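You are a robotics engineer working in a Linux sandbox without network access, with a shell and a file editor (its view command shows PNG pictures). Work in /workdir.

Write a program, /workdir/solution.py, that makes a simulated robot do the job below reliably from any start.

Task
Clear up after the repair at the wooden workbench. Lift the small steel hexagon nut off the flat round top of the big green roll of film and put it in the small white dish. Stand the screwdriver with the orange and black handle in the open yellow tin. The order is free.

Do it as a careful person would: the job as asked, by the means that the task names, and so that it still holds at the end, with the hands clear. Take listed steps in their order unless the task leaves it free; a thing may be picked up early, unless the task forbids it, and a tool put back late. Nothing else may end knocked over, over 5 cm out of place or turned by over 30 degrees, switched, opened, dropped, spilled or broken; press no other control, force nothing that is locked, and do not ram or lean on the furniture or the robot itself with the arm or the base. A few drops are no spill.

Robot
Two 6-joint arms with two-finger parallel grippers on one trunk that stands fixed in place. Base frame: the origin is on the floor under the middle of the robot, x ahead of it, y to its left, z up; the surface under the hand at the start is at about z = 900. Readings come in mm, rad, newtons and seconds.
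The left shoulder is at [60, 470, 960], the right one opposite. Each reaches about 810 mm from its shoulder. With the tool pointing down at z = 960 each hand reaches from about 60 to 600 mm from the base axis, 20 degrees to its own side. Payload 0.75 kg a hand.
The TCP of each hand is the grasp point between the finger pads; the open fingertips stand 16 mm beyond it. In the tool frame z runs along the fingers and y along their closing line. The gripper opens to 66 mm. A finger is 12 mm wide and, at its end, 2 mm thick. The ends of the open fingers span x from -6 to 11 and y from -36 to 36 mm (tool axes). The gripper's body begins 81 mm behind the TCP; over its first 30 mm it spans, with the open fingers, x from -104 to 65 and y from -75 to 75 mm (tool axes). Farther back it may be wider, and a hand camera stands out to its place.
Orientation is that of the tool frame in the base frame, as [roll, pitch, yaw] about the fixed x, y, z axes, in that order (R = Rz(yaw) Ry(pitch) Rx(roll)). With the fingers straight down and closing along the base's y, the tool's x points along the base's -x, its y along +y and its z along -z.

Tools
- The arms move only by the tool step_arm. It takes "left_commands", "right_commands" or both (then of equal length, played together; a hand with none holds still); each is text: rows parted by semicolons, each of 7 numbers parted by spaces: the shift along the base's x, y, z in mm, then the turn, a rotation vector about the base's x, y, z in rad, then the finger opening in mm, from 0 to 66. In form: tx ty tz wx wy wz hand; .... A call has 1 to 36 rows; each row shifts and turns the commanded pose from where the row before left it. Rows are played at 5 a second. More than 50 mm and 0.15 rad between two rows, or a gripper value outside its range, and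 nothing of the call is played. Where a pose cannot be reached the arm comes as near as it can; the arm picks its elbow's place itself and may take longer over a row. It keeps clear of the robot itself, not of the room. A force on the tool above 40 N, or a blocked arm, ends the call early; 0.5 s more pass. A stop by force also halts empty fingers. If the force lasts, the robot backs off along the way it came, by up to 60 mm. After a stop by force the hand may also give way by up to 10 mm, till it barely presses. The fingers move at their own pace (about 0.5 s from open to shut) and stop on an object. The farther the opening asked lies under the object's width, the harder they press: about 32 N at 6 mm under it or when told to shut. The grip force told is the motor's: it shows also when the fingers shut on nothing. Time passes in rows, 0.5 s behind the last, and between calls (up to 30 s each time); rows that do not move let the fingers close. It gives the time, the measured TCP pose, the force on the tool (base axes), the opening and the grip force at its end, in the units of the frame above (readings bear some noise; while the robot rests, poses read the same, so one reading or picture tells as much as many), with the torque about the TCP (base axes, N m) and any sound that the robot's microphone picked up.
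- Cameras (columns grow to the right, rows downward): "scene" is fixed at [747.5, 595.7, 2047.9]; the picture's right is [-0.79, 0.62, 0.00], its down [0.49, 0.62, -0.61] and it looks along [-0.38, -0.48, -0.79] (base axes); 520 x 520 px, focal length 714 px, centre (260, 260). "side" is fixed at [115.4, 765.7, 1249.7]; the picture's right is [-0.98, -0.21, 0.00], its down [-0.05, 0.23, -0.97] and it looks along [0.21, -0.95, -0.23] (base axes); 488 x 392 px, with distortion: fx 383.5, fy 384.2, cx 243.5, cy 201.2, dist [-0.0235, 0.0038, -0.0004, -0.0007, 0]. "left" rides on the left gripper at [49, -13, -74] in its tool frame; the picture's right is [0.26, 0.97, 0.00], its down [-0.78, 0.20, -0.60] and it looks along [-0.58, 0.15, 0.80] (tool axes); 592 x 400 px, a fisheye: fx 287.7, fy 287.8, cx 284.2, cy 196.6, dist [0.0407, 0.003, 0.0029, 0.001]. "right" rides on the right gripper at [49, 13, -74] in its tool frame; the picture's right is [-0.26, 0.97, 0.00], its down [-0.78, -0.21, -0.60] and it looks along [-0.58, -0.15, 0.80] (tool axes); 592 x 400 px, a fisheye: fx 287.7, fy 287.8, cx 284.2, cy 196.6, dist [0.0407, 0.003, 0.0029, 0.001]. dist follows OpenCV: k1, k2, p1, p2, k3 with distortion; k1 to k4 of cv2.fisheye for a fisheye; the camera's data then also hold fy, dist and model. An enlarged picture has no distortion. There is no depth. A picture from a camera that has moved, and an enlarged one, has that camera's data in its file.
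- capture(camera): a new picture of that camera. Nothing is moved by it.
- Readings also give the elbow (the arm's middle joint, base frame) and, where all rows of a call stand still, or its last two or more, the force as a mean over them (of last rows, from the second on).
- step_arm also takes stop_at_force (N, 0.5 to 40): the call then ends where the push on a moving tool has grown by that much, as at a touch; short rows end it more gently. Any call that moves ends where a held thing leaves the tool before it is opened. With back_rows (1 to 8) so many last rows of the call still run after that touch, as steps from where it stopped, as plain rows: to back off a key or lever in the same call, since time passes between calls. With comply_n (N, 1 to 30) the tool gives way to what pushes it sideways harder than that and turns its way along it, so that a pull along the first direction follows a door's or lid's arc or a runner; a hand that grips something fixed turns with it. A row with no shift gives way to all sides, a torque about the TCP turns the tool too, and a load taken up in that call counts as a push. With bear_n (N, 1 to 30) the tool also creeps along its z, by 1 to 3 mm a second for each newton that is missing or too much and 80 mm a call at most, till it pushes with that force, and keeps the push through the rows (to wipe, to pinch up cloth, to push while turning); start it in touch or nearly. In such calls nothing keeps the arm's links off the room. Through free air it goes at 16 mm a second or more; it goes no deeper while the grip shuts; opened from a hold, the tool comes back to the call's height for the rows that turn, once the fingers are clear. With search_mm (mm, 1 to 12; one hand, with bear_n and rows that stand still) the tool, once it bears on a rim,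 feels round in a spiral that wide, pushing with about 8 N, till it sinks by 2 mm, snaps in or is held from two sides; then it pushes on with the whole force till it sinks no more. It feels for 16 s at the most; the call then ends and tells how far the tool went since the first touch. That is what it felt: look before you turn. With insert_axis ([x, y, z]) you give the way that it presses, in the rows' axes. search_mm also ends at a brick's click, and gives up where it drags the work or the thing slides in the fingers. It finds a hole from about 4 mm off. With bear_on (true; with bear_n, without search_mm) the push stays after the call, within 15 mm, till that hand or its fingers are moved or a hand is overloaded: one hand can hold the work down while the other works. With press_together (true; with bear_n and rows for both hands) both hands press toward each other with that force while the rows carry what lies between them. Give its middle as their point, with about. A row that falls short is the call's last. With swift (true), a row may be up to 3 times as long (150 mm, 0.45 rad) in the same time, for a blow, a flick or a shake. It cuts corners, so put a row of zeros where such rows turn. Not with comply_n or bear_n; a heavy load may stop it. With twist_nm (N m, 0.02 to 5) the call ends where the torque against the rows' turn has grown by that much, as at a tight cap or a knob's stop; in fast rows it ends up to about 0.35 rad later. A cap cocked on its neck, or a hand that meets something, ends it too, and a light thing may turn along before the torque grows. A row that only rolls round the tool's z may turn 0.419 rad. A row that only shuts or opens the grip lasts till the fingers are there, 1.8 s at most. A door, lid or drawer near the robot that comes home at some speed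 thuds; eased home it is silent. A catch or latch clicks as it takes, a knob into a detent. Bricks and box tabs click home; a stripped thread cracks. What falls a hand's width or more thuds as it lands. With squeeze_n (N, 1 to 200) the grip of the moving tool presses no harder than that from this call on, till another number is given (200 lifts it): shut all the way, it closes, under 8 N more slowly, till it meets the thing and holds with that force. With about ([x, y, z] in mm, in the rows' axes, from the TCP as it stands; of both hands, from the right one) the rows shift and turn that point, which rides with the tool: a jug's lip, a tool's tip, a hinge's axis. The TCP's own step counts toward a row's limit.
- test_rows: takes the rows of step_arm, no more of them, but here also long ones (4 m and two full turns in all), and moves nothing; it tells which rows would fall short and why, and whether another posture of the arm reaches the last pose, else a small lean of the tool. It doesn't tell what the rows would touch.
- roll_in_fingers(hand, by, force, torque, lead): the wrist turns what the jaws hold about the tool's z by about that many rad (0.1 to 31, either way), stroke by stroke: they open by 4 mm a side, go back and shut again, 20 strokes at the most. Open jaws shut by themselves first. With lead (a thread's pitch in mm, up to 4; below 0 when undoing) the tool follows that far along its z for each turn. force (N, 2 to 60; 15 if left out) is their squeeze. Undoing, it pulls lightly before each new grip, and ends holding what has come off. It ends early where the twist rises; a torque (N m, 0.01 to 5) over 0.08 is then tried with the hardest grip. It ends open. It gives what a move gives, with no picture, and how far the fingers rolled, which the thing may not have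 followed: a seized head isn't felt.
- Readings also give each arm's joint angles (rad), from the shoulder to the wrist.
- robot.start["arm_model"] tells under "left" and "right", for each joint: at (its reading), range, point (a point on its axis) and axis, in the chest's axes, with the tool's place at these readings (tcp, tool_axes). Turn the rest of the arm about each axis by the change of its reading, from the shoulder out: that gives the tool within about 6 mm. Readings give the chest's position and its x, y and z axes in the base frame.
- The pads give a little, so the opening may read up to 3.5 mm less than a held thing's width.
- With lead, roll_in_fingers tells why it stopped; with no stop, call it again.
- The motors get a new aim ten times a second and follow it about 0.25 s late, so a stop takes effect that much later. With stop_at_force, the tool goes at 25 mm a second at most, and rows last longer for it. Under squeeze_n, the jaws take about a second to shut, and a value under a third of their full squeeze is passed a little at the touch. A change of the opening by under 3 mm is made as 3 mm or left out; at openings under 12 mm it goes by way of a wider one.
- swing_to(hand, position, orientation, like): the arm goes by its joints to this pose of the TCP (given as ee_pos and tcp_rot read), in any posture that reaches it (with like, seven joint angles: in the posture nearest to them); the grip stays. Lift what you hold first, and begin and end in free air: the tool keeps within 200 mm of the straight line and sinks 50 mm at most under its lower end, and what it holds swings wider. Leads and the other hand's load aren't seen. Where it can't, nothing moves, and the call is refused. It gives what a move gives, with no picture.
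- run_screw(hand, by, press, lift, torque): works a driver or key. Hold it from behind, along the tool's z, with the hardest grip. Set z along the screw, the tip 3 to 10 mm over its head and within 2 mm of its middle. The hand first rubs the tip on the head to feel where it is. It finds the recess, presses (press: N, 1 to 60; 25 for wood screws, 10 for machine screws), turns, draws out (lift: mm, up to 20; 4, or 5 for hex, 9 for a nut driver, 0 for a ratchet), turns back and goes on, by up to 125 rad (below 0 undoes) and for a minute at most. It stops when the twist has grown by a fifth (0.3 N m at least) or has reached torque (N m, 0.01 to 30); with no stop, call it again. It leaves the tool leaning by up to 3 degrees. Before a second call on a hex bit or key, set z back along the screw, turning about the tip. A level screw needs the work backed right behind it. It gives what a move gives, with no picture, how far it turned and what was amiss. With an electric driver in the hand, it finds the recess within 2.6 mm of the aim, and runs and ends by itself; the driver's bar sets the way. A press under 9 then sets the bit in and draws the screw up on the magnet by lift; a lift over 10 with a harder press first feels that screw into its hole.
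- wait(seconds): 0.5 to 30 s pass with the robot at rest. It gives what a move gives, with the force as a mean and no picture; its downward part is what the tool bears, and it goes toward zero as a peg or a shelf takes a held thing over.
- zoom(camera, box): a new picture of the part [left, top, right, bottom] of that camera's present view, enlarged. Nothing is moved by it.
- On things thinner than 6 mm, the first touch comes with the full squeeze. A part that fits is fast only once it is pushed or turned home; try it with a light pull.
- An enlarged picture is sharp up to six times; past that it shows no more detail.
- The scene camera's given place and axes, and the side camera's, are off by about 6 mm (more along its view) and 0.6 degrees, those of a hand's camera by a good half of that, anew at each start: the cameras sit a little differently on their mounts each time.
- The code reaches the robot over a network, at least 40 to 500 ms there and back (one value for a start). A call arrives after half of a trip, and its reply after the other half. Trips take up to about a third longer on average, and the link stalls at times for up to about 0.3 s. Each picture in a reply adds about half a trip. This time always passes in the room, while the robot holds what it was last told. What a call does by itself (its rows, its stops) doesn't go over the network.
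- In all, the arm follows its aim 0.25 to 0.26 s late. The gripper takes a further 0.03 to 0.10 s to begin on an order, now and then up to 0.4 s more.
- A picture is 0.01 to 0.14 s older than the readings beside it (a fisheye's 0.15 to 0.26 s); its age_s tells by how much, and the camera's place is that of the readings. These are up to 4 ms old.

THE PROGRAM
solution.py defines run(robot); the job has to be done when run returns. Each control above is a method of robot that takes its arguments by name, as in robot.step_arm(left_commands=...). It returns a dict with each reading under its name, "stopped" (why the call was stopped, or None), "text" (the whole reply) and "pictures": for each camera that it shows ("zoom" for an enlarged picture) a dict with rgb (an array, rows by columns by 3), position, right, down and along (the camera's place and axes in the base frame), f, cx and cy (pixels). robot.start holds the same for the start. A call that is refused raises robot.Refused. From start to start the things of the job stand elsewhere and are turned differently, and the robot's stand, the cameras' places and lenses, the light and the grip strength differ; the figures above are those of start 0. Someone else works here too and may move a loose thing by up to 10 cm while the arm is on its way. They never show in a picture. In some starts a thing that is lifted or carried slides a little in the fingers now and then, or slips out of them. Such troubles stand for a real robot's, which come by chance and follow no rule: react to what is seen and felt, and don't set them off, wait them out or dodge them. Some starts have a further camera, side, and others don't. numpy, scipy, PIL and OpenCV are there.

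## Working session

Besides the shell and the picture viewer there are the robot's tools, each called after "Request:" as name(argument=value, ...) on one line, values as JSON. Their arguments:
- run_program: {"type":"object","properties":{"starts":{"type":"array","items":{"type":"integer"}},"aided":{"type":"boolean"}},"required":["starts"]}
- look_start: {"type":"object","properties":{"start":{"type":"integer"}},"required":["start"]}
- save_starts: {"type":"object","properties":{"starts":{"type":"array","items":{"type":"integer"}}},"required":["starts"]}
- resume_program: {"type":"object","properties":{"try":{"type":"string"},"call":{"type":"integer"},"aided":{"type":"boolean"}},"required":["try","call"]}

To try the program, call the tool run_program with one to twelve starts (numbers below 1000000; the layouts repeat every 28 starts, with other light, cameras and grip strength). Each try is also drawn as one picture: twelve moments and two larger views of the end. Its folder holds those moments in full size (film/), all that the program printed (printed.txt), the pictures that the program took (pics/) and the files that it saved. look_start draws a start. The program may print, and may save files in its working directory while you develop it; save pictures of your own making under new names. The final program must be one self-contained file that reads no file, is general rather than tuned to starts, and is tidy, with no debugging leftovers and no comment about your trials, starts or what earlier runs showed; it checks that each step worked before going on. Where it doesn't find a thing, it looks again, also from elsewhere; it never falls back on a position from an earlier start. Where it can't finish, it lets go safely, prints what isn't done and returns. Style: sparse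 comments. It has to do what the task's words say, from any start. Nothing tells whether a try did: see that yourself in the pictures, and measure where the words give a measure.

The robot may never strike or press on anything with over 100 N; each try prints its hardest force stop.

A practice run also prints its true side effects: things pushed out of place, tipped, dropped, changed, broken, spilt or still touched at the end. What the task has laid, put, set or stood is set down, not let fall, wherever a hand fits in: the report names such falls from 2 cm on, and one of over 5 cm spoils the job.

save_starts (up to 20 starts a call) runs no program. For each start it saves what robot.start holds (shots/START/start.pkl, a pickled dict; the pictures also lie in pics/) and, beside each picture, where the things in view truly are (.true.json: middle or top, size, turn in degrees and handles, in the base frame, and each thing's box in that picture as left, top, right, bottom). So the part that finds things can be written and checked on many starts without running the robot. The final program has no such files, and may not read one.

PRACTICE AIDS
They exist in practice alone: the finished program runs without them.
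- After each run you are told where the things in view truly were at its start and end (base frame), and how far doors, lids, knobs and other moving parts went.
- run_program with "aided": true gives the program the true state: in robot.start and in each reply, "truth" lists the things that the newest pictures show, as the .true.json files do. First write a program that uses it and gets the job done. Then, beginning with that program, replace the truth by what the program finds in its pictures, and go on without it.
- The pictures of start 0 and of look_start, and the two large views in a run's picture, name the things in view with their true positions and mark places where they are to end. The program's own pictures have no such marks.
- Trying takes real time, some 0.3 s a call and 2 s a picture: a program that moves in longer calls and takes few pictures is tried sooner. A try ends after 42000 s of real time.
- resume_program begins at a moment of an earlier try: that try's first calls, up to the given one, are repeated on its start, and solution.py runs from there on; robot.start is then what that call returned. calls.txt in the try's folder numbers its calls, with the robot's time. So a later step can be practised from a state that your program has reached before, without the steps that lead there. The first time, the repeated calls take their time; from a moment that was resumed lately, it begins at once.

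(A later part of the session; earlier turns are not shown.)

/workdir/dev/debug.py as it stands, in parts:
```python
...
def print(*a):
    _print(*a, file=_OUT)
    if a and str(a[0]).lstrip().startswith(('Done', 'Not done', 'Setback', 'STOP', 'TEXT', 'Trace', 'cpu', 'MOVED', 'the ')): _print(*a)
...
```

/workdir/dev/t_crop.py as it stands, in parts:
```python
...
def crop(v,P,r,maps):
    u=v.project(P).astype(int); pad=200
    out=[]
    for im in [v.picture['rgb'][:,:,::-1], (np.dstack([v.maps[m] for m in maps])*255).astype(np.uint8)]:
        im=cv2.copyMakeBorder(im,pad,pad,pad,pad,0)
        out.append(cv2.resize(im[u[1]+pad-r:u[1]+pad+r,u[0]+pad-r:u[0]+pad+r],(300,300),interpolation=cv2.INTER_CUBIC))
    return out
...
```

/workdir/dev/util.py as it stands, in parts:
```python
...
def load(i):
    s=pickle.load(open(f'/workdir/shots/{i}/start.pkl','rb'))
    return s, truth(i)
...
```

```bash
cd /workdir && ls runs/031_start210/pics | grep png | tr '\n' ' '; echo; sed -n 36,60p runs/031_start210/calls.txt | tr '\n' ';'; python3 - <<'PY'
import glob, os
from PIL import Image, ImageDraw
fs = sorted(glob.glob('runs/031_start210/pics/*scene.png'))
sel = [f for f in fs if 34 <= int(os.path.basename(f)[:3]) <= 62] or fs
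sel = sel[:8]
im = Image.new('RGB', (4*330, 2*330))
for k, f in enumerate(sel):
    t = Image.open(f).convert('RGB').crop((0, 60, 330, 390)); ImageDraw.Draw(t).text((4, 4), os.path.basename(f), fill='white')
    im.paste(t, (k % 4 * 330, k // 4 * 330))
im.save('dev/tin210.png')
PY
```

```text
000_left.png 000_right.png 000_scene.png 000_side.png 006_scene.png 009_left.png 010_scene.png 012_left.png 016_scene.png 017_left.png 019_scene.png 020_left.png 022_scene.png 023_left.png 028_scene.png 029_left.png 031_scene.png 032_left.png 034_scene.png 035_left.png 041_scene.png 043_left.png 046_scene.png 049_right.png 050_scene.png 052_right.png 056_scene.png 057_right.png 059_scene.png 060_right.png 062_scene.png 063_right.png 066_right.png 069_scene.png 070_right.png 072_scene.png 073_right.png 075_scene.png 076_right.png 078_scene.png 079_right.png 085_right.png 
36 40.8 s capture;37 42.5 s step_arm;38 42.6 s capture;39 49.7 s step_arm;40 49.7 s capture;41 56.2 s step_arm;42 56.3 s capture;43 56.6 s capture;44 58.5 s step_arm;45 58.5 s capture;46 60.0 s step_arm;47 67.2 s step_arm;48 67.2 s capture;49 67.4 s capture;50 69.8 s step_arm;51 69.8 s capture;52 70.0 s capture;53 71.5 s step_arm;54 71.5 s capture;55 71.7 s capture;56 73.0 s step_arm;57 75.5 s step_arm;58 75.5 s capture;59 80.0 s step_arm;60 80.0 s capture;
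```

Request:
run_program(starts=[212,213,214,215,216,217,218,219], aided=false)

```text
start 212: the program ran to its end; ended at 139 s after 79 calls; force stops 0; side effects: none; picture: runs/032_start212/film.png
truly, at the start (base frame, mm): nut middle [535.0, 174.0, 1034.0], turned -90.0 degrees; oven dish top [410.0, 117.0, 904.0], turned 86.0 degrees; cross screwdriver middle [492.0, -20.0, 915.0], turned 35.0 degrees; tea tin middle [500.0, -180.0, 952.0], turned 33.0 degrees; hex key middle [500.0, -306.0, 902.0], turned -70.0 degrees; rubber mallet middle [500.0, -456.0, 929.0], turned 0.0 degrees; scrubbing brush middle [417.0, -750.0, 942.0], turned 0.0 degrees; drying dish middle [410.0, 117.0, 915.0], turned 86.0 degrees
truly, at the end (base frame, mm): nut middle [409.0, 115.0, 908.0], turned -81.0 degrees; oven dish top [410.0, 117.0, 904.0], turned 86.0 degrees; cross screwdriver middle [502.0, -167.0, 994.0], turned -94.0 degrees; tea tin middle [500.0, -180.0, 952.0], turned 33.0 degrees; hex key middle [500.0, -306.0, 902.0], turned -70.0 degrees; rubber mallet middle [500.0, -456.0, 929.0], turned 0.0 degrees; scrubbing brush middle [417.0, -750.0, 942.0], turned 0.0 degrees; drying dish middle [410.0, 117.0, 915.0], turned 86.0 degrees
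Done: the nut is in the dish
Done: the screwdriver stands in the tin

start 213: the program ran to its end; ended at 149 s after 76 calls; force stops 0; side effects: none; picture: runs/032_start213/film.png
truly, at the start (base frame, mm): nut middle [454.0, 230.0, 1034.0], turned -90.0 degrees; oven dish top [315.0, 170.0, 904.0], turned 174.0 degrees; cross screwdriver middle [485.0, -47.0, 915.0], turned -85.0 degrees; tea tin middle [364.0, -108.0, 952.0], turned -53.0 degrees; scrubbing brush middle [367.0, -650.0, 942.0], turned 0.0 degrees; rubber mallet middle [419.0, -400.0, 929.0], turned 0.0 degrees; hex key middle [419.0, -250.0, 902.0], turned -70.0 degrees; seal jaw middle [619.0, -370.0, 920.0], turned -96.0 degrees; pull wheel middle [650.0, -540.0, 930.0], turned -96.0 degrees
truly, at the end (base frame, mm): nut middle [317.0, 171.0, 908.0], turned -101.0 degrees; oven dish top [315.0, 170.0, 904.0], turned 174.0 degrees; cross screwdriver middle [364.0, -87.0, 990.0], turned -91.0 degrees; tea tin middle [364.0, -107.0, 952.0], turned -52.0 degrees; scrubbing brush middle [367.0, -650.0, 942.0], turned 0.0 degrees; rubber mallet middle [419.0, -400.0, 929.0], turned 0.0 degrees; hex key middle [419.0, -250.0, 902.0], turned -70.0 degrees; film roll middle [519.0, 230.0, 965.0], turned -90.0 degrees; drying dish middle [315.0, 170.0, 915.0], turned 174.0 degrees; seal jaw middle [619.0, -370.0, 920.0], turned -96.0 degrees; pull wheel middle [650.0, -540.0, 930.0], turned -96.0 degrees
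Done: the nut is in the dish
Done: the screwdriver stands in the tin

start 214: the program ran to its end; ended at 118 s after 82 calls; force stops 0; side effects: none; picture: runs/032_start214/film.png
truly, at the start (base frame, mm): nut middle [485.0, 51.0, 1034.0], turned -90.0 degrees; oven dish top [276.0, 5.0, 904.0], turned -121.0 degrees; cross screwdriver middle [356.0, -201.0, 915.0], turned 69.0 degrees; tea tin middle [479.0, -140.0, 952.0], turned -93.0 degrees; drying dish middle [276.0, 5.0, 915.0], turned -121.0 degrees; film roll middle [550.0, 51.0, 965.0], turned -90.0 degrees
truly, at the end (base frame, mm): nut middle [277.0, 6.0, 908.0], turned -105.0 degrees; oven dish top [276.0, 5.0, 904.0], turned -121.0 degrees; cross screwdriver middle [492.0, -140.0, 994.0], turned -179.0 degrees; tea tin middle [479.0, -140.0, 952.0], turned -93.0 degrees; hex key middle [450.0, -429.0, 902.0], turned -70.0 degrees; rubber mallet middle [450.0, -579.0, 929.0], turned 0.0 degrees; scrubbing brush middle [367.0, -800.0, 942.0], turned 0.0 degrees; seal jaw middle [650.0, -549.0, 920.0], turned -96.0 degrees
Done: the nut is in the dish
Done: the screwdriver stands in the tin

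start 215: the program ran to its end; ended at 149 s after 112 calls; force stops 0; side effects: none; picture: runs/032_start215/film.png
truly, at the start (base frame, mm): nut middle [450.0, 130.0, 1034.0], turned -90.0 degrees; oven dish top [313.0, 125.0, 904.0], turned -136.0 degrees; cross screwdriver middle [557.0, -87.0, 915.0], turned 115.0 degrees; tea tin middle [430.0, -148.0, 952.0], turned 90.0 degrees; hex key middle [415.0, -350.0, 902.0], turned -70.0 degrees; rubber mallet middle [415.0, -500.0, 929.0], turned 0.0 degrees; scrubbing brush middle [367.0, -750.0, 942.0], turned 0.0 degrees; seal jaw middle [615.0, -470.0, 920.0], turned -96.0 degrees; drying dish middle [313.0, 125.0, 915.0], turned -136.0 degrees; film roll middle [515.0, 130.0, 965.0], turned -90.0 degrees
truly, at the end (base frame, mm): nut middle [313.0, 126.0, 908.0], turned -120.0 degrees; oven dish top [313.0, 125.0, 904.0], turned -136.0 degrees; cross screwdriver middle [447.0, -152.0, 993.0], turned -172.0 degrees; tea tin middle [431.0, -148.0, 952.0], turned 90.0 degrees; hex key middle [415.0, -350.0, 902.0], turned -70.0 degrees; rubber mallet middle [415.0, -500.0, 929.0], turned 0.0 degrees; scrubbing brush middle [367.0, -750.0, 942.0], turned 0.0 degrees; seal jaw middle [615.0, -470.0, 920.0], turned -96.0 degrees; drying dish middle [313.0, 125.0, 915.0], turned -136.0 degrees; film roll middle [515.0, 130.0, 965.0], turned -90.0 degrees
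Done: the nut is in the dish
Setback: the screwdriver has been moved
Setback: the right arm was stopped: stopped in row 8 (right hand): the held thing left the tool; the commanded pose is now the measured one
Done: the screwdriver stands in the tin

start 216: the program ran to its end; ended at 139 s after 107 calls; force stops 0; side effects: none; picture: runs/032_start216/film.png
truly, at the start (base frame, mm): nut middle [535.0, 275.0, 1034.0], turned -90.0 degrees; oven dish top [429.0, 274.0, 904.0], turned -135.0 degrees; cross screwdriver middle [548.0, 2.0, 915.0], turned -109.0 degrees; tea tin middle [432.0, -11.0, 952.0], turned 162.0 degrees; scrubbing brush middle [417.0, -650.0, 942.0], turned 0.0 degrees; rubber mallet middle [500.0, -355.0, 929.0], turned 0.0 degrees; hex key middle [500.0, -205.0, 902.0], turned -70.0 degrees
truly, at the end (base frame, mm): nut middle [430.0, 275.0, 908.0], turned 46.0 degrees; oven dish top [429.0, 274.0, 904.0], turned -135.0 degrees; cross screwdriver middle [412.0, -3.0, 990.0], turned -23.0 degrees; tea tin middle [431.0, -10.0, 952.0], turned 162.0 degrees; scrubbing brush middle [417.0, -650.0, 942.0], turned 0.0 degrees; drying dish middle [429.0, 274.0, 915.0], turned -135.0 degrees; rubber mallet middle [500.0, -355.0, 929.0], turned 0.0 degrees; hex key middle [500.0, -205.0, 902.0], turned -70.0 degrees; film roll middle [600.0, 275.0, 965.0], turned -90.0 degrees
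Setback: the left arm was stopped: stopped in row 7 (left hand): the held thing left the tool; the commanded pose is now the measured one
Done: the nut is in the dish
Done: the screwdriver stands in the tin

start 217: the program ran to its end; ended at 201 s after 107 calls; force stops 0; side effects: none; picture: runs/032_start217/film.png
truly, at the start (base frame, mm): nut middle [487.0, 130.0, 1034.0], turned -90.0 degrees; oven dish top [351.0, 146.0, 904.0], turned -65.0 degrees; cross screwdriver middle [517.0, -37.0, 915.0], turned 163.0 degrees; tea tin middle [503.0, -233.0, 952.0], turned -122.0 degrees; drying dish middle [351.0, 146.0, 915.0], turned -65.0 degrees; hex key middle [452.0, -350.0, 902.0], turned -70.0 degrees; rubber mallet middle [452.0, -500.0, 929.0], turned 0.0 degrees; film roll middle [552.0, 130.0, 965.0], turned -90.0 degrees; scrubbing brush middle [417.0, -750.0, 942.0], turned 0.0 degrees; seal jaw middle [652.0, -470.0, 920.0], turned -96.0 degrees
truly, at the end (base frame, mm): nut middle [350.0, 149.0, 908.0], turned -150.0 degrees; oven dish top [351.0, 146.0, 904.0], turned -65.0 degrees; cross screwdriver middle [517.0, -228.0, 994.0], turned -179.0 degrees; tea tin middle [504.0, -233.0, 952.0], turned -123.0 degrees; hex key middle [452.0, -350.0, 902.0], turned -70.0 degrees; rubber mallet middle [452.0, -500.0, 929.0], turned 0.0 degrees; scrubbing brush middle [417.0, -750.0, 942.0], turned 0.0 degrees; drying dish middle [351.0, 146.0, 915.0], turned -65.0 degrees; seal jaw middle [652.0, -470.0, 920.0], turned -96.0 degrees
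Setback: the nut isn't where it was
Done: the nut is in the dish
Done: the screwdriver stands in the tin

start 218: the program ran to its end; ended at 137 s after 97 calls; force stops 0; side effects: none; picture: runs/032_start218/film.png
truly, at the start (base frame, mm): nut middle [485.0, 41.0, 1034.0], turned -90.0 degrees; oven dish top [318.0, 156.0, 904.0], turned 127.0 degrees; cross screwdriver middle [332.0, -96.0, 915.0], turned -7.0 degrees; tea tin middle [533.0, -263.0, 952.0], turned 128.0 degrees; drying dish middle [318.0, 156.0, 915.0], turned 127.0 degrees; film roll middle [550.0, 41.0, 965.0], turned -90.0 degrees
truly, at the end (base frame, mm): nut middle [319.0, 157.0, 908.0], turned -103.0 degrees; oven dish top [318.0, 156.0, 904.0], turned 127.0 degrees; cross screwdriver middle [541.0, -251.0, 994.0], turned -118.0 degrees; tea tin middle [534.0, -262.0, 952.0], turned 128.0 degrees; hex key middle [450.0, -439.0, 902.0], turned -70.0 degrees; rubber mallet middle [450.0, -589.0, 929.0], turned 0.0 degrees; drying dish middle [318.0, 156.0, 915.0], turned 127.0 degrees; scrubbing brush middle [366.0, -800.0, 942.0], turned 0.0 degrees; seal jaw middle [650.0, -559.0, 920.0], turned -96.0 degrees
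Setback: the nut isn't where it was
Done: the nut is in the dish
Done: the screwdriver stands in the tin

start 219: the program ran to its end; ended at 159 s after 102 calls; force stops 0; side effects: none; picture: runs/032_start219/film.png
truly, at the start (base frame, mm): nut middle [485.0, 240.0, 1034.0], turned -90.0 degrees; oven dish top [359.0, 356.0, 904.0], turned 145.0 degrees; cross screwdriver middle [336.0, -21.0, 915.0], turned 134.0 degrees; tea tin middle [357.0, -176.0, 952.0], turned 151.0 degrees; scrubbing brush middle [367.0, -600.0, 942.0], turned 0.0 degrees; rubber mallet middle [450.0, -390.0, 929.0], turned 0.0 degrees; hex key middle [450.0, -240.0, 902.0], turned -70.0 degrees; pull wheel middle [650.0, -490.0, 930.0], turned -96.0 degrees; seal jaw middle [650.0, -360.0, 920.0], turned -96.0 degrees
truly, at the end (base frame, mm): nut middle [359.0, 359.0, 908.0], turned -90.0 degrees; oven dish top [359.0, 356.0, 904.0], turned 145.0 degrees; cross screwdriver middle [369.0, -183.0, 994.0], turned 149.0 degrees; tea tin middle [358.0, -176.0, 952.0], turned 151.0 degrees; scrubbing brush middle [367.0, -600.0, 942.0], turned 0.0 degrees; drying dish middle [359.0, 356.0, 915.0], turned 145.0 degrees; rubber mallet middle [450.0, -390.0, 929.0], turned 0.0 degrees; hex key middle [450.0, -240.0, 902.0], turned -70.0 degrees; film roll middle [550.0, 240.0, 965.0], turned -90.0 degrees; pull wheel middle [650.0, -490.0, 930.0], turned -96.0 degrees; seal jaw middle [650.0, -360.0, 920.0], turned -96.0 degrees
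Done: the nut is in the dish
Setback: the right arm was stopped: stopped in row 6 (right hand): the held thing left the tool; the commanded pose is now the measured one
Done: the screwdriver stands in the tin
```

View /workdir/dev/tin210.png

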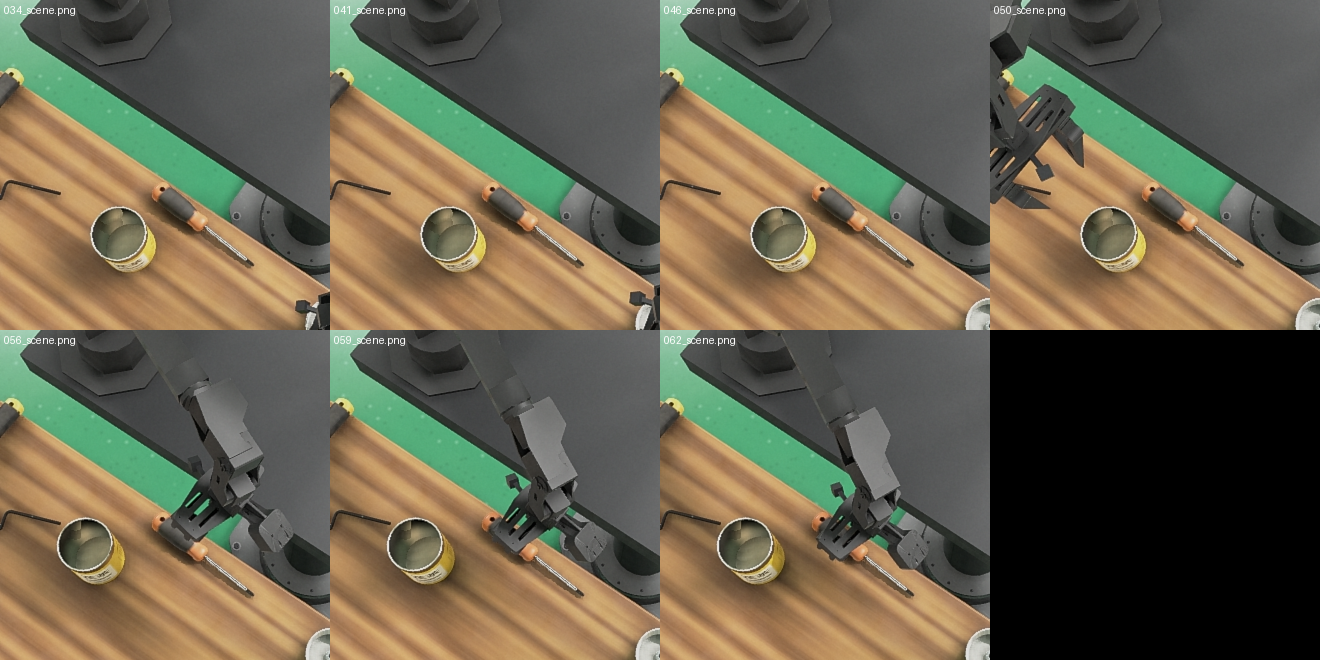

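Request:
run_program(starts=[220,221,222,223,224,225,226,227], aided=false)

```text
start 220: the program ran to its end; ended at 122 s after 97 calls; force stops 0; side effects: none; picture: runs/033_start220/film.png
truly, at the start (base frame, mm): nut middle [535.0, 75.0, 1034.0], turned -90.0 degrees; oven dish top [344.0, 65.0, 904.0], turned -91.0 degrees; cross screwdriver middle [544.0, -74.0, 915.0], turned 4.0 degrees; tea tin middle [385.0, -198.0, 952.0], turned -160.0 degrees; drying dish middle [344.0, 65.0, 915.0], turned -91.0 degrees; hex key middle [500.0, -405.0, 902.0], turned -70.0 degrees; rubber mallet middle [500.0, -555.0, 929.0], turned 0.0 degrees; film roll middle [600.0, 75.0, 965.0], turned -90.0 degrees
truly, at the end (base frame, mm): nut middle [346.0, 68.0, 908.0], turned -120.0 degrees; oven dish top [344.0, 65.0, 904.0], turned -91.0 degrees; cross screwdriver middle [378.0, -188.0, 994.0], turned -63.0 degrees; tea tin middle [386.0, -199.0, 952.0], turned -160.0 degrees; hex key middle [500.0, -405.0, 902.0], turned -70.0 degrees; rubber mallet middle [500.0, -555.0, 929.0], turned 0.0 degrees
Done: the nut is in the dish
Setback: the right arm was stopped: stopped in row 8 (right hand): the held thing left the tool; the commanded pose is now the measured one
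Done: the screwdriver stands in the tin

start 221: the program ran to its end; ended at 122 s after 81 calls; force stops 0; side effects: none; picture: runs/033_start221/film.png
truly, at the start (base frame, mm): nut middle [485.0, 215.0, 1034.0], turned -90.0 degrees; oven dish top [301.0, 91.0, 904.0], turned -131.0 degrees; cross screwdriver middle [471.0, 43.0, 915.0], turned -156.0 degrees; tea tin middle [437.0, -126.0, 952.0], turned 22.0 degrees; drying dish middle [301.0, 91.0, 915.0], turned -131.0 degrees; scrubbing brush middle [367.0, -700.0, 942.0], turned 0.0 degrees; rubber mallet middle [450.0, -415.0, 929.0], turned 0.0 degrees; hex key middle [450.0, -265.0, 902.0], turned -70.0 degrees; film roll middle [550.0, 215.0, 965.0], turned -90.0 degrees; seal jaw middle [650.0, -385.0, 920.0], turned -96.0 degrees; pull wheel middle [650.0, -590.0, 930.0], turned -96.0 degrees
truly, at the end (base frame, mm): nut middle [302.0, 92.0, 908.0], turned -120.0 degrees; oven dish top [301.0, 91.0, 904.0], turned -131.0 degrees; cross screwdriver middle [452.0, -125.0, 994.0], turned 177.0 degrees; tea tin middle [439.0, -126.0, 952.0], turned 23.0 degrees; scrubbing brush middle [367.0, -700.0, 942.0], turned 0.0 degrees; rubber mallet middle [450.0, -415.0, 929.0], turned 0.0 degrees; hex key middle [450.0, -265.0, 902.0], turned -70.0 degrees; film roll middle [550.0, 215.0, 965.0], turned -90.0 degrees; seal jaw middle [650.0, -385.0, 920.0], turned -96.0 degrees; pull wheel middle [650.0, -590.0, 930.0], turned -96.0 degrees
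Done: the nut is in the dish
Done: the screwdriver stands in the tin

start 222: the program ran to its end; ended at 123 s after 97 calls; force stops 0; side effects: none; picture: runs/033_start222/film.png
truly, at the start (base frame, mm): nut middle [535.0, 215.0, 1034.0], turned -90.0 degrees; oven dish top [425.0, 232.0, 904.0], turned 120.0 degrees; cross screwdriver middle [442.0, -77.0, 915.0], turned -71.0 degrees; tea tin middle [644.0, -158.0, 952.0], turned 53.0 degrees; scrubbing brush middle [417.0, -700.0, 942.0], turned 0.0 degrees; drying dish middle [425.0, 232.0, 915.0], turned 120.0 degrees; hex key middle [500.0, -265.0, 902.0], turned -70.0 degrees; rubber mallet middle [500.0, -415.0, 929.0], turned 0.0 degrees; film roll middle [600.0, 215.0, 965.0], turned -90.0 degrees
truly, at the end (base frame, mm): nut middle [423.0, 230.0, 908.0], turned -27.0 degrees; oven dish top [425.0, 232.0, 904.0], turned 120.0 degrees; cross screwdriver middle [646.0, -144.0, 994.0], turned -95.0 degrees; tea tin middle [644.0, -157.0, 952.0], turned 53.0 degrees; scrubbing brush middle [417.0, -700.0, 942.0], turned 0.0 degrees; drying dish middle [425.0, 232.0, 915.0], turned 120.0 degrees; hex key middle [500.0, -265.0, 902.0], turned -70.0 degrees; rubber mallet middle [500.0, -415.0, 929.0], turned 0.0 degrees; film roll middle [600.0, 215.0, 965.0], turned -90.0 degrees
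Setback: the nut isn't where it was
Done: the nut is in the dish
Done: the screwdriver stands in the tin

start 223: the program ran to its end; ended at 175 s after 120 calls; force stops 0; side effects: none; picture: runs/033_start223/film.png
truly, at the start (base frame, mm): nut middle [485.0, 221.0, 1034.0], turned -90.0 degrees; oven dish top [305.0, 175.0, 904.0], turned 167.0 degrees; cross screwdriver middle [454.0, -32.0, 915.0], turned -180.0 degrees; tea tin middle [605.0, -164.0, 952.0], turned -34.0 degrees; scrubbing brush middle [367.0, -700.0, 942.0], turned 0.0 degrees; rubber mallet middle [450.0, -409.0, 929.0], turned 0.0 degrees; hex key middle [450.0, -259.0, 902.0], turned -70.0 degrees; seal jaw middle [650.0, -379.0, 920.0], turned -96.0 degrees; pull wheel middle [650.0, -590.0, 930.0], turned -96.0 degrees
truly, at the end (base frame, mm): nut middle [304.0, 173.0, 908.0], turned -121.0 degrees; oven dish top [305.0, 175.0, 904.0], turned 167.0 degrees; cross screwdriver middle [584.0, -165.0, 990.0], turned 1.0 degrees; tea tin middle [604.0, -164.0, 952.0], turned -34.0 degrees; scrubbing brush middle [367.0, -700.0, 942.0], turned 0.0 degrees; rubber mallet middle [450.0, -409.0, 929.0], turned 0.0 degrees; hex key middle [450.0, -259.0, 902.0], turned -70.0 degrees; drying dish middle [305.0, 175.0, 915.0], turned 167.0 degrees; film roll middle [550.0, 221.0, 965.0], turned -90.0 degrees; seal jaw middle [650.0, -379.0, 920.0], turned -96.0 degrees; pull wheel middle [650.0, -590.0, 930.0], turned -96.0 degrees
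Done: the nut is in the dish
Setback: the screwdriver has been moved
Done: the screwdriver stands in the tin

start 224: the program ran to its end; ended at 142 s after 94 calls; force stops 0; side effects: none; picture: runs/033_start224/film.png
truly, at the start (base frame, mm): nut middle [452.0, 230.0, 1034.0], turned -90.0 degrees; oven dish top [271.0, 257.0, 904.0], turned 19.0 degrees; cross screwdriver middle [442.0, 27.0, 915.0], turned 166.0 degrees; tea tin middle [522.0, -147.0, 952.0], turned 51.0 degrees; drying dish middle [271.0, 257.0, 915.0], turned 19.0 degrees; scrubbing brush middle [367.0, -650.0, 942.0], turned 0.0 degrees; rubber mallet middle [417.0, -400.0, 929.0], turned 0.0 degrees; film roll middle [517.0, 230.0, 965.0], turned -90.0 degrees; hex key middle [417.0, -250.0, 902.0], turned -70.0 degrees; seal jaw middle [617.0, -370.0, 920.0], turned -96.0 degrees; pull wheel middle [650.0, -540.0, 930.0], turned -96.0 degrees
truly, at the end (base frame, mm): nut middle [271.0, 258.0, 908.0], turned -105.0 degrees; oven dish top [271.0, 257.0, 904.0], turned 19.0 degrees; cross screwdriver middle [531.0, -152.0, 994.0], turned 150.0 degrees; tea tin middle [520.0, -146.0, 952.0], turned 51.0 degrees; scrubbing brush middle [367.0, -650.0, 942.0], turned 0.0 degrees; rubber mallet middle [417.0, -400.0, 929.0], turned 0.0 degrees; drying dish middle [271.0, 257.0, 915.0], turned 19.0 degrees; hex key middle [417.0, -250.0, 902.0], turned -70.0 degrees; film roll middle [517.0, 230.0, 965.0], turned -90.0 degrees; seal jaw middle [617.0, -370.0, 920.0], turned -96.0 degrees; pull wheel middle [650.0, -540.0, 930.0], turned -96.0 degrees
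Setback: the nut isn't where it was
Done: the nut is in the dish
Done: the screwdriver stands in the tin

start 225: the program ran to its end; ended at 148 s after 85 calls; force stops 1, the hardest at 40 N; side effects: none; picture: runs/033_start225/film.png
truly, at the start (base frame, mm): nut middle [485.0, 143.0, 1034.0], turned -90.0 degrees; oven dish top [305.0, 165.0, 904.0], turned 139.0 degrees; cross screwdriver middle [397.0, -33.0, 915.0], turned 173.0 degrees; tea tin middle [497.0, -211.0, 952.0], turned -66.0 degrees; hex key middle [450.0, -337.0, 902.0], turned -70.0 degrees; scrubbing brush middle [367.0, -700.0, 942.0], turned 0.0 degrees; rubber mallet middle [450.0, -487.0, 929.0], turned 0.0 degrees; seal jaw middle [650.0, -457.0, 920.0], turned -96.0 degrees; pull wheel middle [650.0, -590.0, 930.0], turned -96.0 degrees
truly, at the end (base frame, mm): nut middle [305.0, 166.0, 908.0], turned -121.0 degrees; oven dish top [305.0, 165.0, 904.0], turned 139.0 degrees; cross screwdriver middle [509.0, -219.0, 994.0], turned 154.0 degrees; tea tin middle [498.0, -211.0, 952.0], turned -66.0 degrees; hex key middle [450.0, -337.0, 902.0], turned -70.0 degrees; scrubbing brush middle [367.0, -700.0, 942.0], turned 0.0 degrees; rubber mallet middle [450.0, -487.0, 929.0], turned 0.0 degrees; drying dish middle [305.0, 165.0, 915.0], turned 139.0 degrees; seal jaw middle [650.0, -457.0, 920.0], turned -96.0 degrees; pull wheel middle [650.0, -590.0, 930.0], turned -96.0 degrees
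Done: the nut is in the dish
Setback: the right arm was stopped: stopped in row 4 (right hand): the force on the tool passed its limit at 40 N (the readings are from after the stop); the commanded pose is now the measured one
Done: the screwdriver stands in the tin

start 226: the program ran to its end; ended at 103 s after 75 calls; force stops 0; side effects: none; picture: runs/033_start226/film.png
truly, at the start (base frame, mm): nut middle [485.0, 137.0, 1034.0], turned -90.0 degrees; oven dish top [272.0, 263.0, 904.0], turned 174.0 degrees; cross screwdriver middle [402.0, -16.0, 915.0], turned -5.0 degrees; tea tin middle [342.0, -154.0, 952.0], turned 174.0 degrees; hex key middle [450.0, -343.0, 902.0], turned -70.0 degrees; scrubbing brush middle [367.0, -700.0, 942.0], turned 0.0 degrees; rubber mallet middle [450.0, -493.0, 929.0], turned 0.0 degrees; seal jaw middle [650.0, -463.0, 920.0], turned -96.0 degrees; pull wheel middle [650.0, -590.0, 930.0], turned -96.0 degrees
truly, at the end (base frame, mm): nut middle [273.0, 265.0, 908.0], turned -121.0 degrees; oven dish top [272.0, 263.0, 904.0], turned 174.0 degrees; cross screwdriver middle [334.0, -143.0, 994.0], turned -59.0 degrees; tea tin middle [341.0, -154.0, 952.0], turned 174.0 degrees; hex key middle [450.0, -343.0, 902.0], turned -70.0 degrees; drying dish middle [272.0, 263.0, 915.0], turned 174.0 degrees; scrubbing brush middle [367.0, -700.0, 942.0], turned 0.0 degrees; rubber mallet middle [450.0, -493.0, 929.0], turned 0.0 degrees; seal jaw middle [650.0, -463.0, 920.0], turned -96.0 degrees; pull wheel middle [650.0, -590.0, 930.0], turned -96.0 degrees
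Done: the nut is in the dish
Done: the screwdriver stands in the tin

start 227: the program ran to its end; ended at 156 s after 99 calls; force stops 0; side effects: none; picture: runs/033_start227/film.png
truly, at the start (base frame, mm): nut middle [433.0, 180.0, 1034.0], turned -90.0 degrees; oven dish top [289.0, 183.0, 904.0], turned -111.0 degrees; cross screwdriver middle [304.0, -26.0, 915.0], turned -75.0 degrees; tea tin middle [532.0, -89.0, 952.0], turned 11.0 degrees; drying dish middle [289.0, 183.0, 915.0], turned -111.0 degrees; rubber mallet middle [398.0, -450.0, 929.0], turned 0.0 degrees; hex key middle [398.0, -300.0, 902.0], turned -70.0 degrees; scrubbing brush middle [367.0, -700.0, 942.0], turned 0.0 degrees; film roll middle [498.0, 180.0, 965.0], turned -90.0 degrees; seal jaw middle [598.0, -420.0, 920.0], turned -96.0 degrees; pull wheel middle [650.0, -590.0, 930.0], turned -96.0 degrees
truly, at the end (base frame, mm): nut middle [289.0, 183.0, 908.0], turned -89.0 degrees; oven dish top [289.0, 183.0, 904.0], turned -111.0 degrees; cross screwdriver middle [515.0, -77.0, 990.0], turned -30.0 degrees; tea tin middle [532.0, -88.0, 952.0], turned 11.0 degrees; rubber mallet middle [398.0, -450.0, 929.0], turned 0.0 degrees; hex key middle [398.0, -300.0, 902.0], turned -70.0 degrees; scrubbing brush middle [367.0, -700.0, 942.0], turned 0.0 degrees; drying dish middle [289.0, 183.0, 915.0], turned -111.0 degrees; seal jaw middle [598.0, -420.0, 920.0], turned -96.0 degrees; film roll middle [498.0, 180.0, 965.0], turned -90.0 degrees; pull wheel middle [650.0, -590.0, 930.0], turned -96.0 degrees
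Setback: the nut isn't where it was
Done: the nut is in the dish
Done: the screwdriver stands in the tin
```

View /workdir/runs/033_start225/film.png

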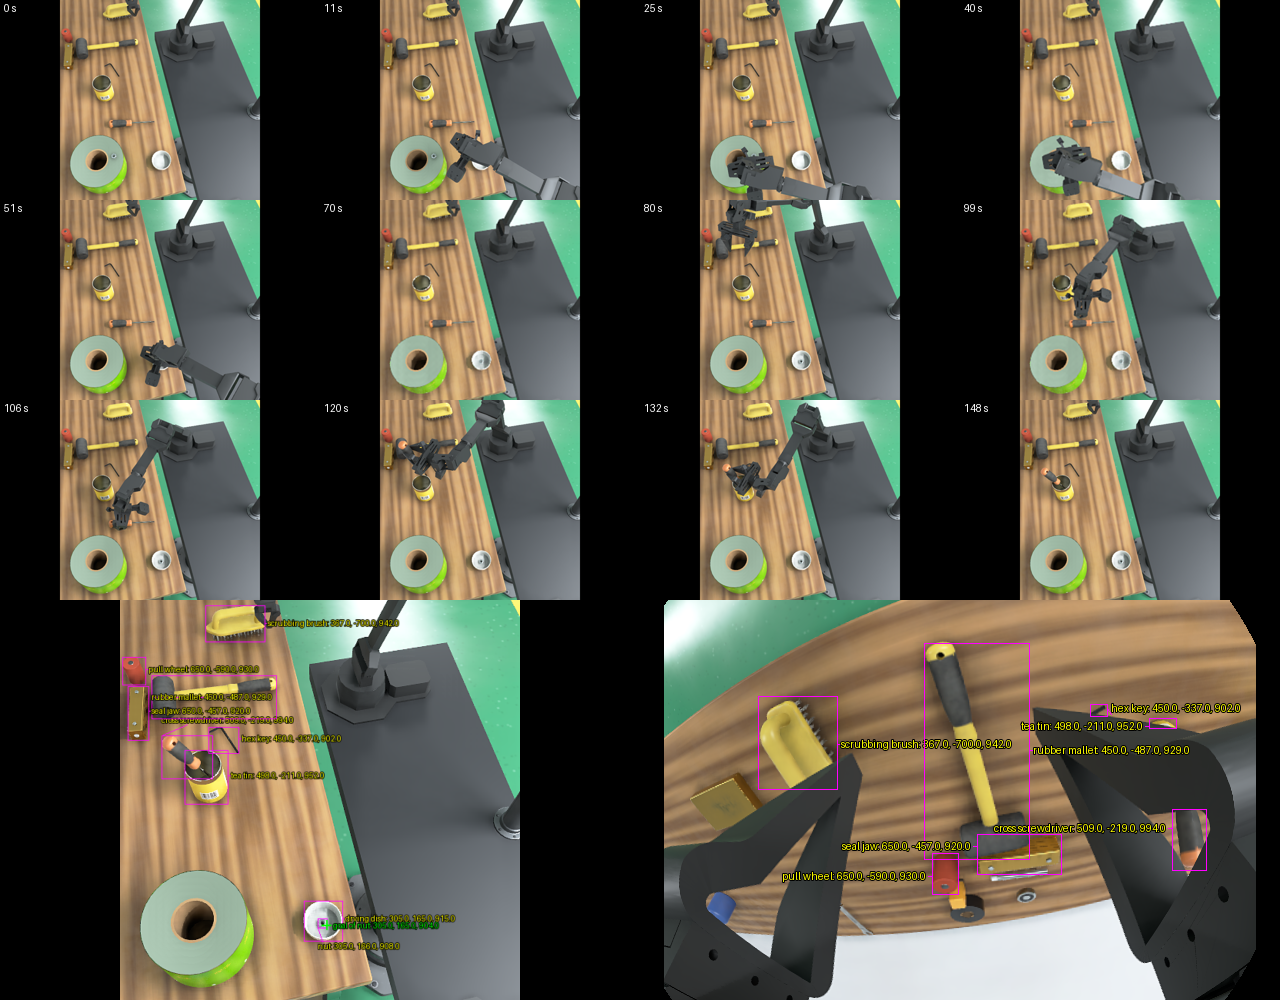

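```bash
cd /workdir && sed -n 38,85p runs/033_start225/calls.txt | tr '\n' ';'; echo; ls runs/033_start225/pics | grep png | tr '\n' ' '; echo; cat dev/lg.sh; echo; cat dev/debug.py; echo; cat dev/show.py | head -40
```

```text
38 60.0 s step_arm;39 60.4 s capture;40 62.5 s step_arm;41 62.9 s capture;42 69.6 s step_arm;43 70.0 s capture;44 71.5 s swing_to;45 79.0 s step_arm;46 79.4 s capture;47 80.1 s capture;48 82.9 s step_arm;49 83.4 s capture;50 85.3 s step_arm;51 93.4 s step_arm;52 98.6 s step_arm;53 99.0 s capture;54 99.6 s capture;55 102.2 s step_arm;56 102.6 s capture;57 103.3 s capture;58 105.3 s step_arm;59 105.7 s capture;60 106.3 s capture;61 108.1 s step_arm;62 110.9 s step_arm;63 111.3 s capture;64 113.3 s step_arm;65 113.7 s capture;66 115.2 s swing_to;67 120.0 s step_arm;68 120.5 s capture;69 121.2 s capture;70 123.2 s step_arm;71 123.6 s capture;72 124.3 s capture;73 126.9 s step_arm;74 127.3 s capture;75 128.0 s capture;76 130.7 s step_arm;77 131.9 s step_arm;78 132.4 s capture;79 133.1 s capture;80 135.0 s step_arm;81 136.6 s step_arm;82 139.1 s step_arm;83 140.4 s step_arm;84 140.8 s capture;85 148.0 s step_arm;
000_left.png 000_right.png 000_scene.png 000_side.png 003_scene.png 006_left.png 007_scene.png 009_left.png 013_scene.png 014_left.png 016_scene.png 017_left.png 025_scene.png 026_left.png 031_scene.png 032_left.png 034_scene.png 035_left.png 037_scene.png 038_left.png 044_scene.png 046_left.png 049_scene.png 053_right.png 054_scene.png 056_right.png 063_scene.png 064_right.png 066_scene.png 067_right.png 069_scene.png 070_right.png 073_right.png 076_right.png 080_scene.png 081_right.png 083_scene.png 084_right.png 086_scene.png 087_right.png 090_scene.png 091_right.png 097_right.png 
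# usage: lg.sh run from_pattern nlines
grep -v "scene - False" /workdir/runs/$1/log.txt | sed -n "/$2/,\$p" | head -${3:-40} | sed -E 's/ lag \[[^]]*\]( \[[^]]*\])?//; s/\| (tin|dis|scr|nut)\[.*\| dq/| dq/; s/  +/ /g' | cut -c1-200



# ==== debugging hooks (development builds only)
import pickle, time, traceback
np.set_printoptions(precision=1, suppress=True, linewidth=220)
_OUT = open('log.txt', 'w', buffering=1); _print = print
def print(*a):
    _print(*a, file=_OUT)
    if a and str(a[0]).lstrip().startswith(('Done', 'Not done', 'Setback', 'STOP', 'TEXT', 'Trace', 'cpu', 'MOVED', 'the ')): _print(*a)
_LOG = []; _S = {'truth': {}, 'ims': [], 'fits': [], 'clock': 0}
class _Robot:
    def __init__(s, r): s.r = r; s.start = r.start; s.Refused = r.Refused; s.note(r.start)
    def note(s, r):
        _S['clock'] = r.get('clock', _S['clock'])
        t = r.get('truth')
        if t:
            for x in t: _S['truth'][x['name']] = x
        for l in r['text'].split('\n'):
            if any(k in l.lower() for k in ('sound', 'heard', 'thud', 'short')): print('   TEXT', l[:300])
        if r.get('stopped'): print('   STOP', r['stopped'], '|', [l for l in r['text'].split('\n') if 'force' in l][:6])
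        return r
    def __getattr__(s, n): return lambda **k: s.note(getattr(s.r, n)(**k))
def _true(shape):
    T = _S['truth']
    try:
        if shape is NUT: return np.array(T['nut']['centre']) - 4 * Z
        if shape is DISH: return np.r_[T['oven dish']['top'][:2], 900]
        if shape is TIN: return np.r_[T['tea tin']['centre'][:2], 900]
        if shape is DRIVER: return np.array(T['cross screwdriver']['centre'])
    except KeyError: pass
_fit = fit
def fit(view, shape, pose, *a, **k):
    f = _fit(view, shape, pose, *a, **k)
    at = f.pose
    px = view.project(at.place(np.vstack([p[1] for p in shape.outline(at.local(view.pose.pos))])))
    _S['fits'].append((getattr(shape, 'name', 'fingers'), f, px)); return f
_match = match_nut
def match_nut(view, near, reach, *a):
    p, m = _match(view, near, reach, *a); print(f'     match_nut reach {reach}: {m:.2f}', p and p.pos); return p, m
def _picture(view, tag):
    im = np.ascontiguousarray(view.picture['rgb'][:, :, ::-1]); best = {}
    for n, f, px in _S['fits']:
        if n not in best or f.support > best[n][0].support: best[n] = f, px
    c, _ = cv2.findContours((view.free < .5).astype(np.uint8), cv2.RETR_LIST, cv2.CHAIN_APPROX_SIMPLE); cv2.drawContours(im, c, -1, (120, 60, 60), 1)
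    for n, (f, px) in best.items():
        for u in px:
            if 0 <= u[0] < im.shape[1] and 0 <= u[1] < im.shape[0]: im[max(int(u[1]) - 1, 0):int(u[1]) + 1, max(int(u[0]) - 1, 0):int(u[0]) + 1] = (255, 0, 255) if f.support > .6 else (255, 255, 0)
    cv2.putText(im, f"{len(_S['ims'])} {tag}", (4, 16), 0, .55, (0, 0, 255), 2)
    _S['ims'].append(cv2.resize(im, (592, 400)) if im.shape[:2] != (400, 592) else im); _S['fits'] = []
    return ' '.join(f'{n[:4]} {f.support:.2f}/{f.seen:.2f}' for n, (f, _) in best.items() if f.support > 0)
_sight = Map.sight
def sight(self, eye, target=None):
    _S['fits'] = []; r = None; side = getattr(eye, 'side', 'scene'); load = eye.load and (eye.load.shape.name, tuple(eye.load.pose))
    before = {k.name: tuple(v) for k, v in self.at.items()}
    try: r = _sight(self, eye, target); return r
    finally:
        n = target.name if target else '-'; view = self.views[eye]
        e = dict(picture=view.picture, side=side, target=n, truth=dict(_S['truth']), before=before, at={k.name: tuple(v) for k, v in self.at.items()}, camera=tuple(eye.camera), load=load, doubt=view.doubt, free=view.free > .5)
        if side != 'scene': e.update(reading=tuple(eye.chain(eye.joints)[2]), mount=tuple(eye.mount), width=eye.width, offsets=eye.offsets)
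        _LOG.append(e)
        errs = ' '.join(f'{k.name[:3]}{(self.at[k].pos - _true(k))[:2]}' for k in self.at if _true(k) is not None) if _S['truth'] else ' '.join(f'{k.name[:3]}{v.pos[:2].round()}' for k, v in self.at.items())
        print(f"[{_S['clock']}] #{len(_S['ims'])} {side} {n} {r} |", _picture(view, n), '|', errs, *(('| dq', np.degrees(eye.offsets), 'tcp', eye.tool.pos) if side != 'scene' else ()))
        if eye.load and eye.load.shape is DRIVER:
            p = eye.load.pose; t = _true(DRIVER); print('     load s', p.inverse().pos, 'axis', (p.rot[:, 2] * 100).round(), 'err', '' if t is None else (eye.tool @ p).pos - t)
Map.sight = sight
_sn = Map.sight_nut
def sight_nut(self, arm, *a):
    _S['fits'] = []; r = _sn(self, arm, *a)
    for n, f, px in _S['fits']:
        t = _true(NUT); print(f'     nut fit {f.support:.2f}/{f.seen:.2f} at', self.at[NUT].pos if r else None, 'err', self.at[NUT].pos - t if r and t is not None else '', 'tcp', arm.tool.pos)
        im = _S['ims'][-1]
        for u in px.astype(int):
            if 0 <= u[0] < 592 and 0 <= u[1] < 400: im[u[1], u[0]] = (0, 0, 255)
    return r
Map.sight_nut = sight_nut
_put = Map.put
def put(self, shape, pose):
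    if shape in self.at: print('     MOVED', shape.name, self.at[shape].pos, '->', pose.pos)
    _put(self, shape, pose)
Map.put = put
_standing = Job.standing
def standing(self, arm):
    _S['fits'] = []; r = _standing(self, arm); print('     standing', r, [f'{f.support:.2f}/{f.seen:.2f}' for _, f, _ in _S['fits']], self.placed[DRIVER].rot[:, 2] * 100 if r else ''); return r
Job.standing = standing
_steer = Arm.steer
def steer(self, aims, pace):
    _steer(self, aims, pace); _S.setdefault('lags', []).append(((self.joints - self.aim) * 1000).round())
Arm.steer = steer
_move = Arm.move
def move(self, goal, *a, **k):
    _S['lags'] = []; d = goal.pos - self.tool.pos; _move(self, goal, *a, **k)
    print(f"[{_S['clock']}]   move by {d} x{len(_S['lags'])} left {self.tool.pos - goal.pos} lag {_S['lags'][0]} {_S['lags'][-1]} w {self.width}")
Arm.move = move
_swing = Bench.swing
def swing(self, arm, q):
    _swing(self, arm, q); print(f"[{_S['clock']}]   swing {arm.side} to {np.degrees(q).round()} left {arm.tool.pos - arm.pose_at(q).pos} lag {_S['lags'][-1]} w {arm.width}")
Bench.swing = swing
_grip = Arm.grip
def grip(self, o): _grip(self, o); print(f"[{_S['clock']}]   grip {o:.0f} -> {self.width}")
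Arm.grip = grip
_take = Job.seize
def take(self, shape, plan, *a):
    plan.arm and print(f"take {shape.name} {plan.arm.side} cost {plan.cost:.1f} z {(plan.goal.rot[:, 2] * 100).round()} x {(plan.goal.rot[:, 0] * 100).round()} rel {(self.at[shape].inverse() @ plan.goal).pos}"); return _take(self, shape, plan, *a)
Job.seize = take
_lay = Job.lay_down
def lay_down(self, arm):
    print('lay down'); cv2.imwrite('wood.png', (255 * self.wood / (self.watched + 1e-9)).astype(np.uint8)); return _lay(self, arm)
Job.lay_down = lay_down
_run = run
def run(robot):
    t0 = time.process_time()
    try: _run(_Robot(robot))
    except Exception: print(traceback.format_exc())
    print('cpu', round(time.process_time() - t0), 'clock', _S['clock'])
    pickle.dump(_LOG, open('log.pkl', 'wb'))
    ims = _S['ims']
    for k in range(0, len(ims), 12):
        part = ims[k:k + 12]; part += [part[0] * 0] * (-len(part) % 3)
        cv2.imwrite(f'sheet{k // 12}.jpg', np.vstack([np.hstack(part[i:i + 3]) for i in range(0, len(part), 3)]), [cv2.IMWRITE_JPEG_QUALITY, 88])

# show.py run:index ...  -> /tmp/show.jpg (cells of the sheets)
import sys, cv2, numpy as np
from util import grid
ims=[]
for a in sys.argv[1:]:
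    run,ks=a.split(':')
    for k in map(int,ks.split(',')):
        s=cv2.imread(f'/workdir/runs/{run}/sheet{k//12}.jpg'); r,c=divmod(k%12,3)
        ims.append(s[r*400:r*400+400,c*592:c*592+592])
grid(ims,3 if len(ims)!=4 else 2,'/tmp/show.jpg')
```

```bash
cd /workdir && python3 - <<'PY'
import json
from PIL import Image, ImageDraw
names = ['070_right', '073_right', '076_right', '081_right']
im = Image.new('RGB', (2*592, 800))
for k, n in enumerate(names):
    f = f'runs/033_start225/pics/{n}'
    t = Image.open(f + '.png').convert('RGB'); ImageDraw.Draw(t).text((6, 6), n, fill='red')
    im.paste(t, (k % 2 * 592, k // 2 * 400))
    try:
        d = json.load(open(f + '.json')); print(n, {a: d[a] for a in d if a in ('position', 'along')})
    except Exception as e: print(e)
im.save('dev/stop225.png')
PY
cp solution.py old/solution_final_28of28.py; md5sum solution.py
```

```text
070_right {'position': [481.7, -67.4, 999.2], 'along': [-0.3966, 0.3269, -0.8578]}
073_right {'position': [483.7, -66.0, 1094.2], 'along': [-0.404, 0.3123, -0.8598]}
076_right {'position': [483.8, -72.9, 1107.6], 'along': [-0.3673, 0.3113, -0.8764]}
081_right {'position': [458.5, -208.2, 1257.7], 'along': [0.5628, -0.3041, -0.7687]}
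8550258ce4aa314c140f65ae85d992f8  solution.py
```

View /workdir/dev/stop225.png

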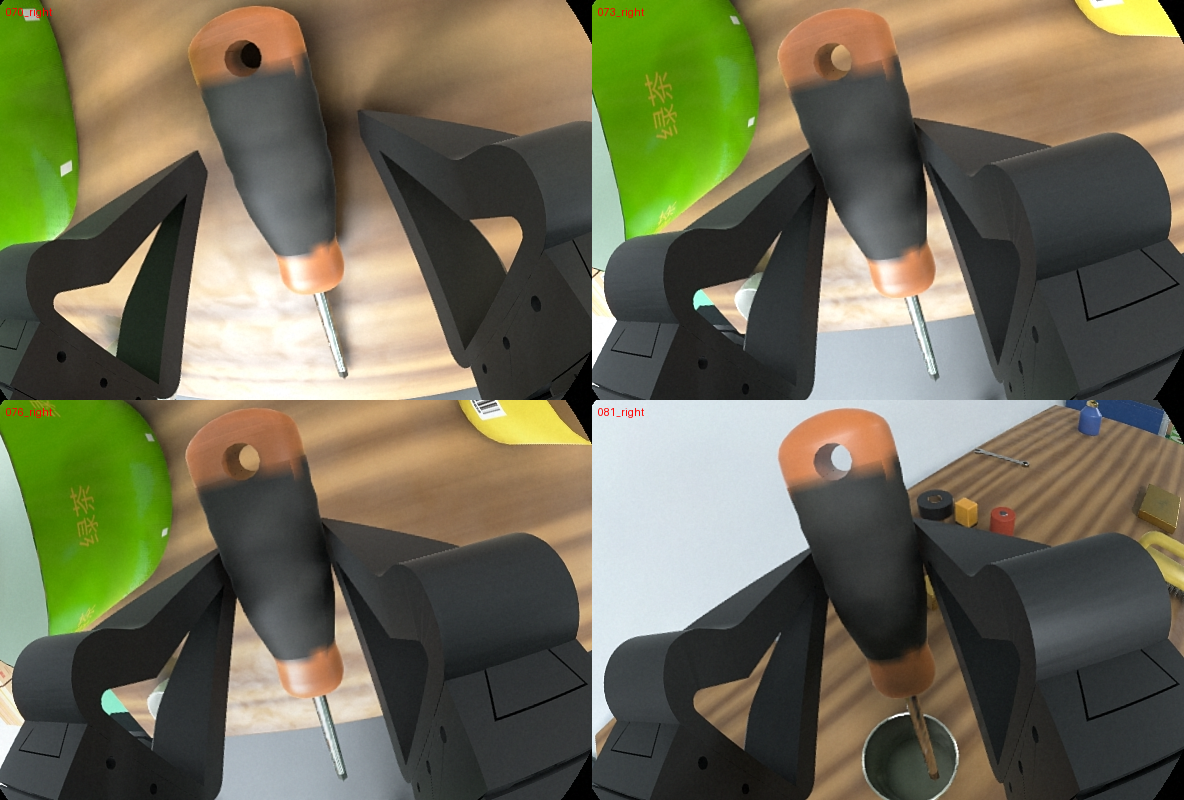

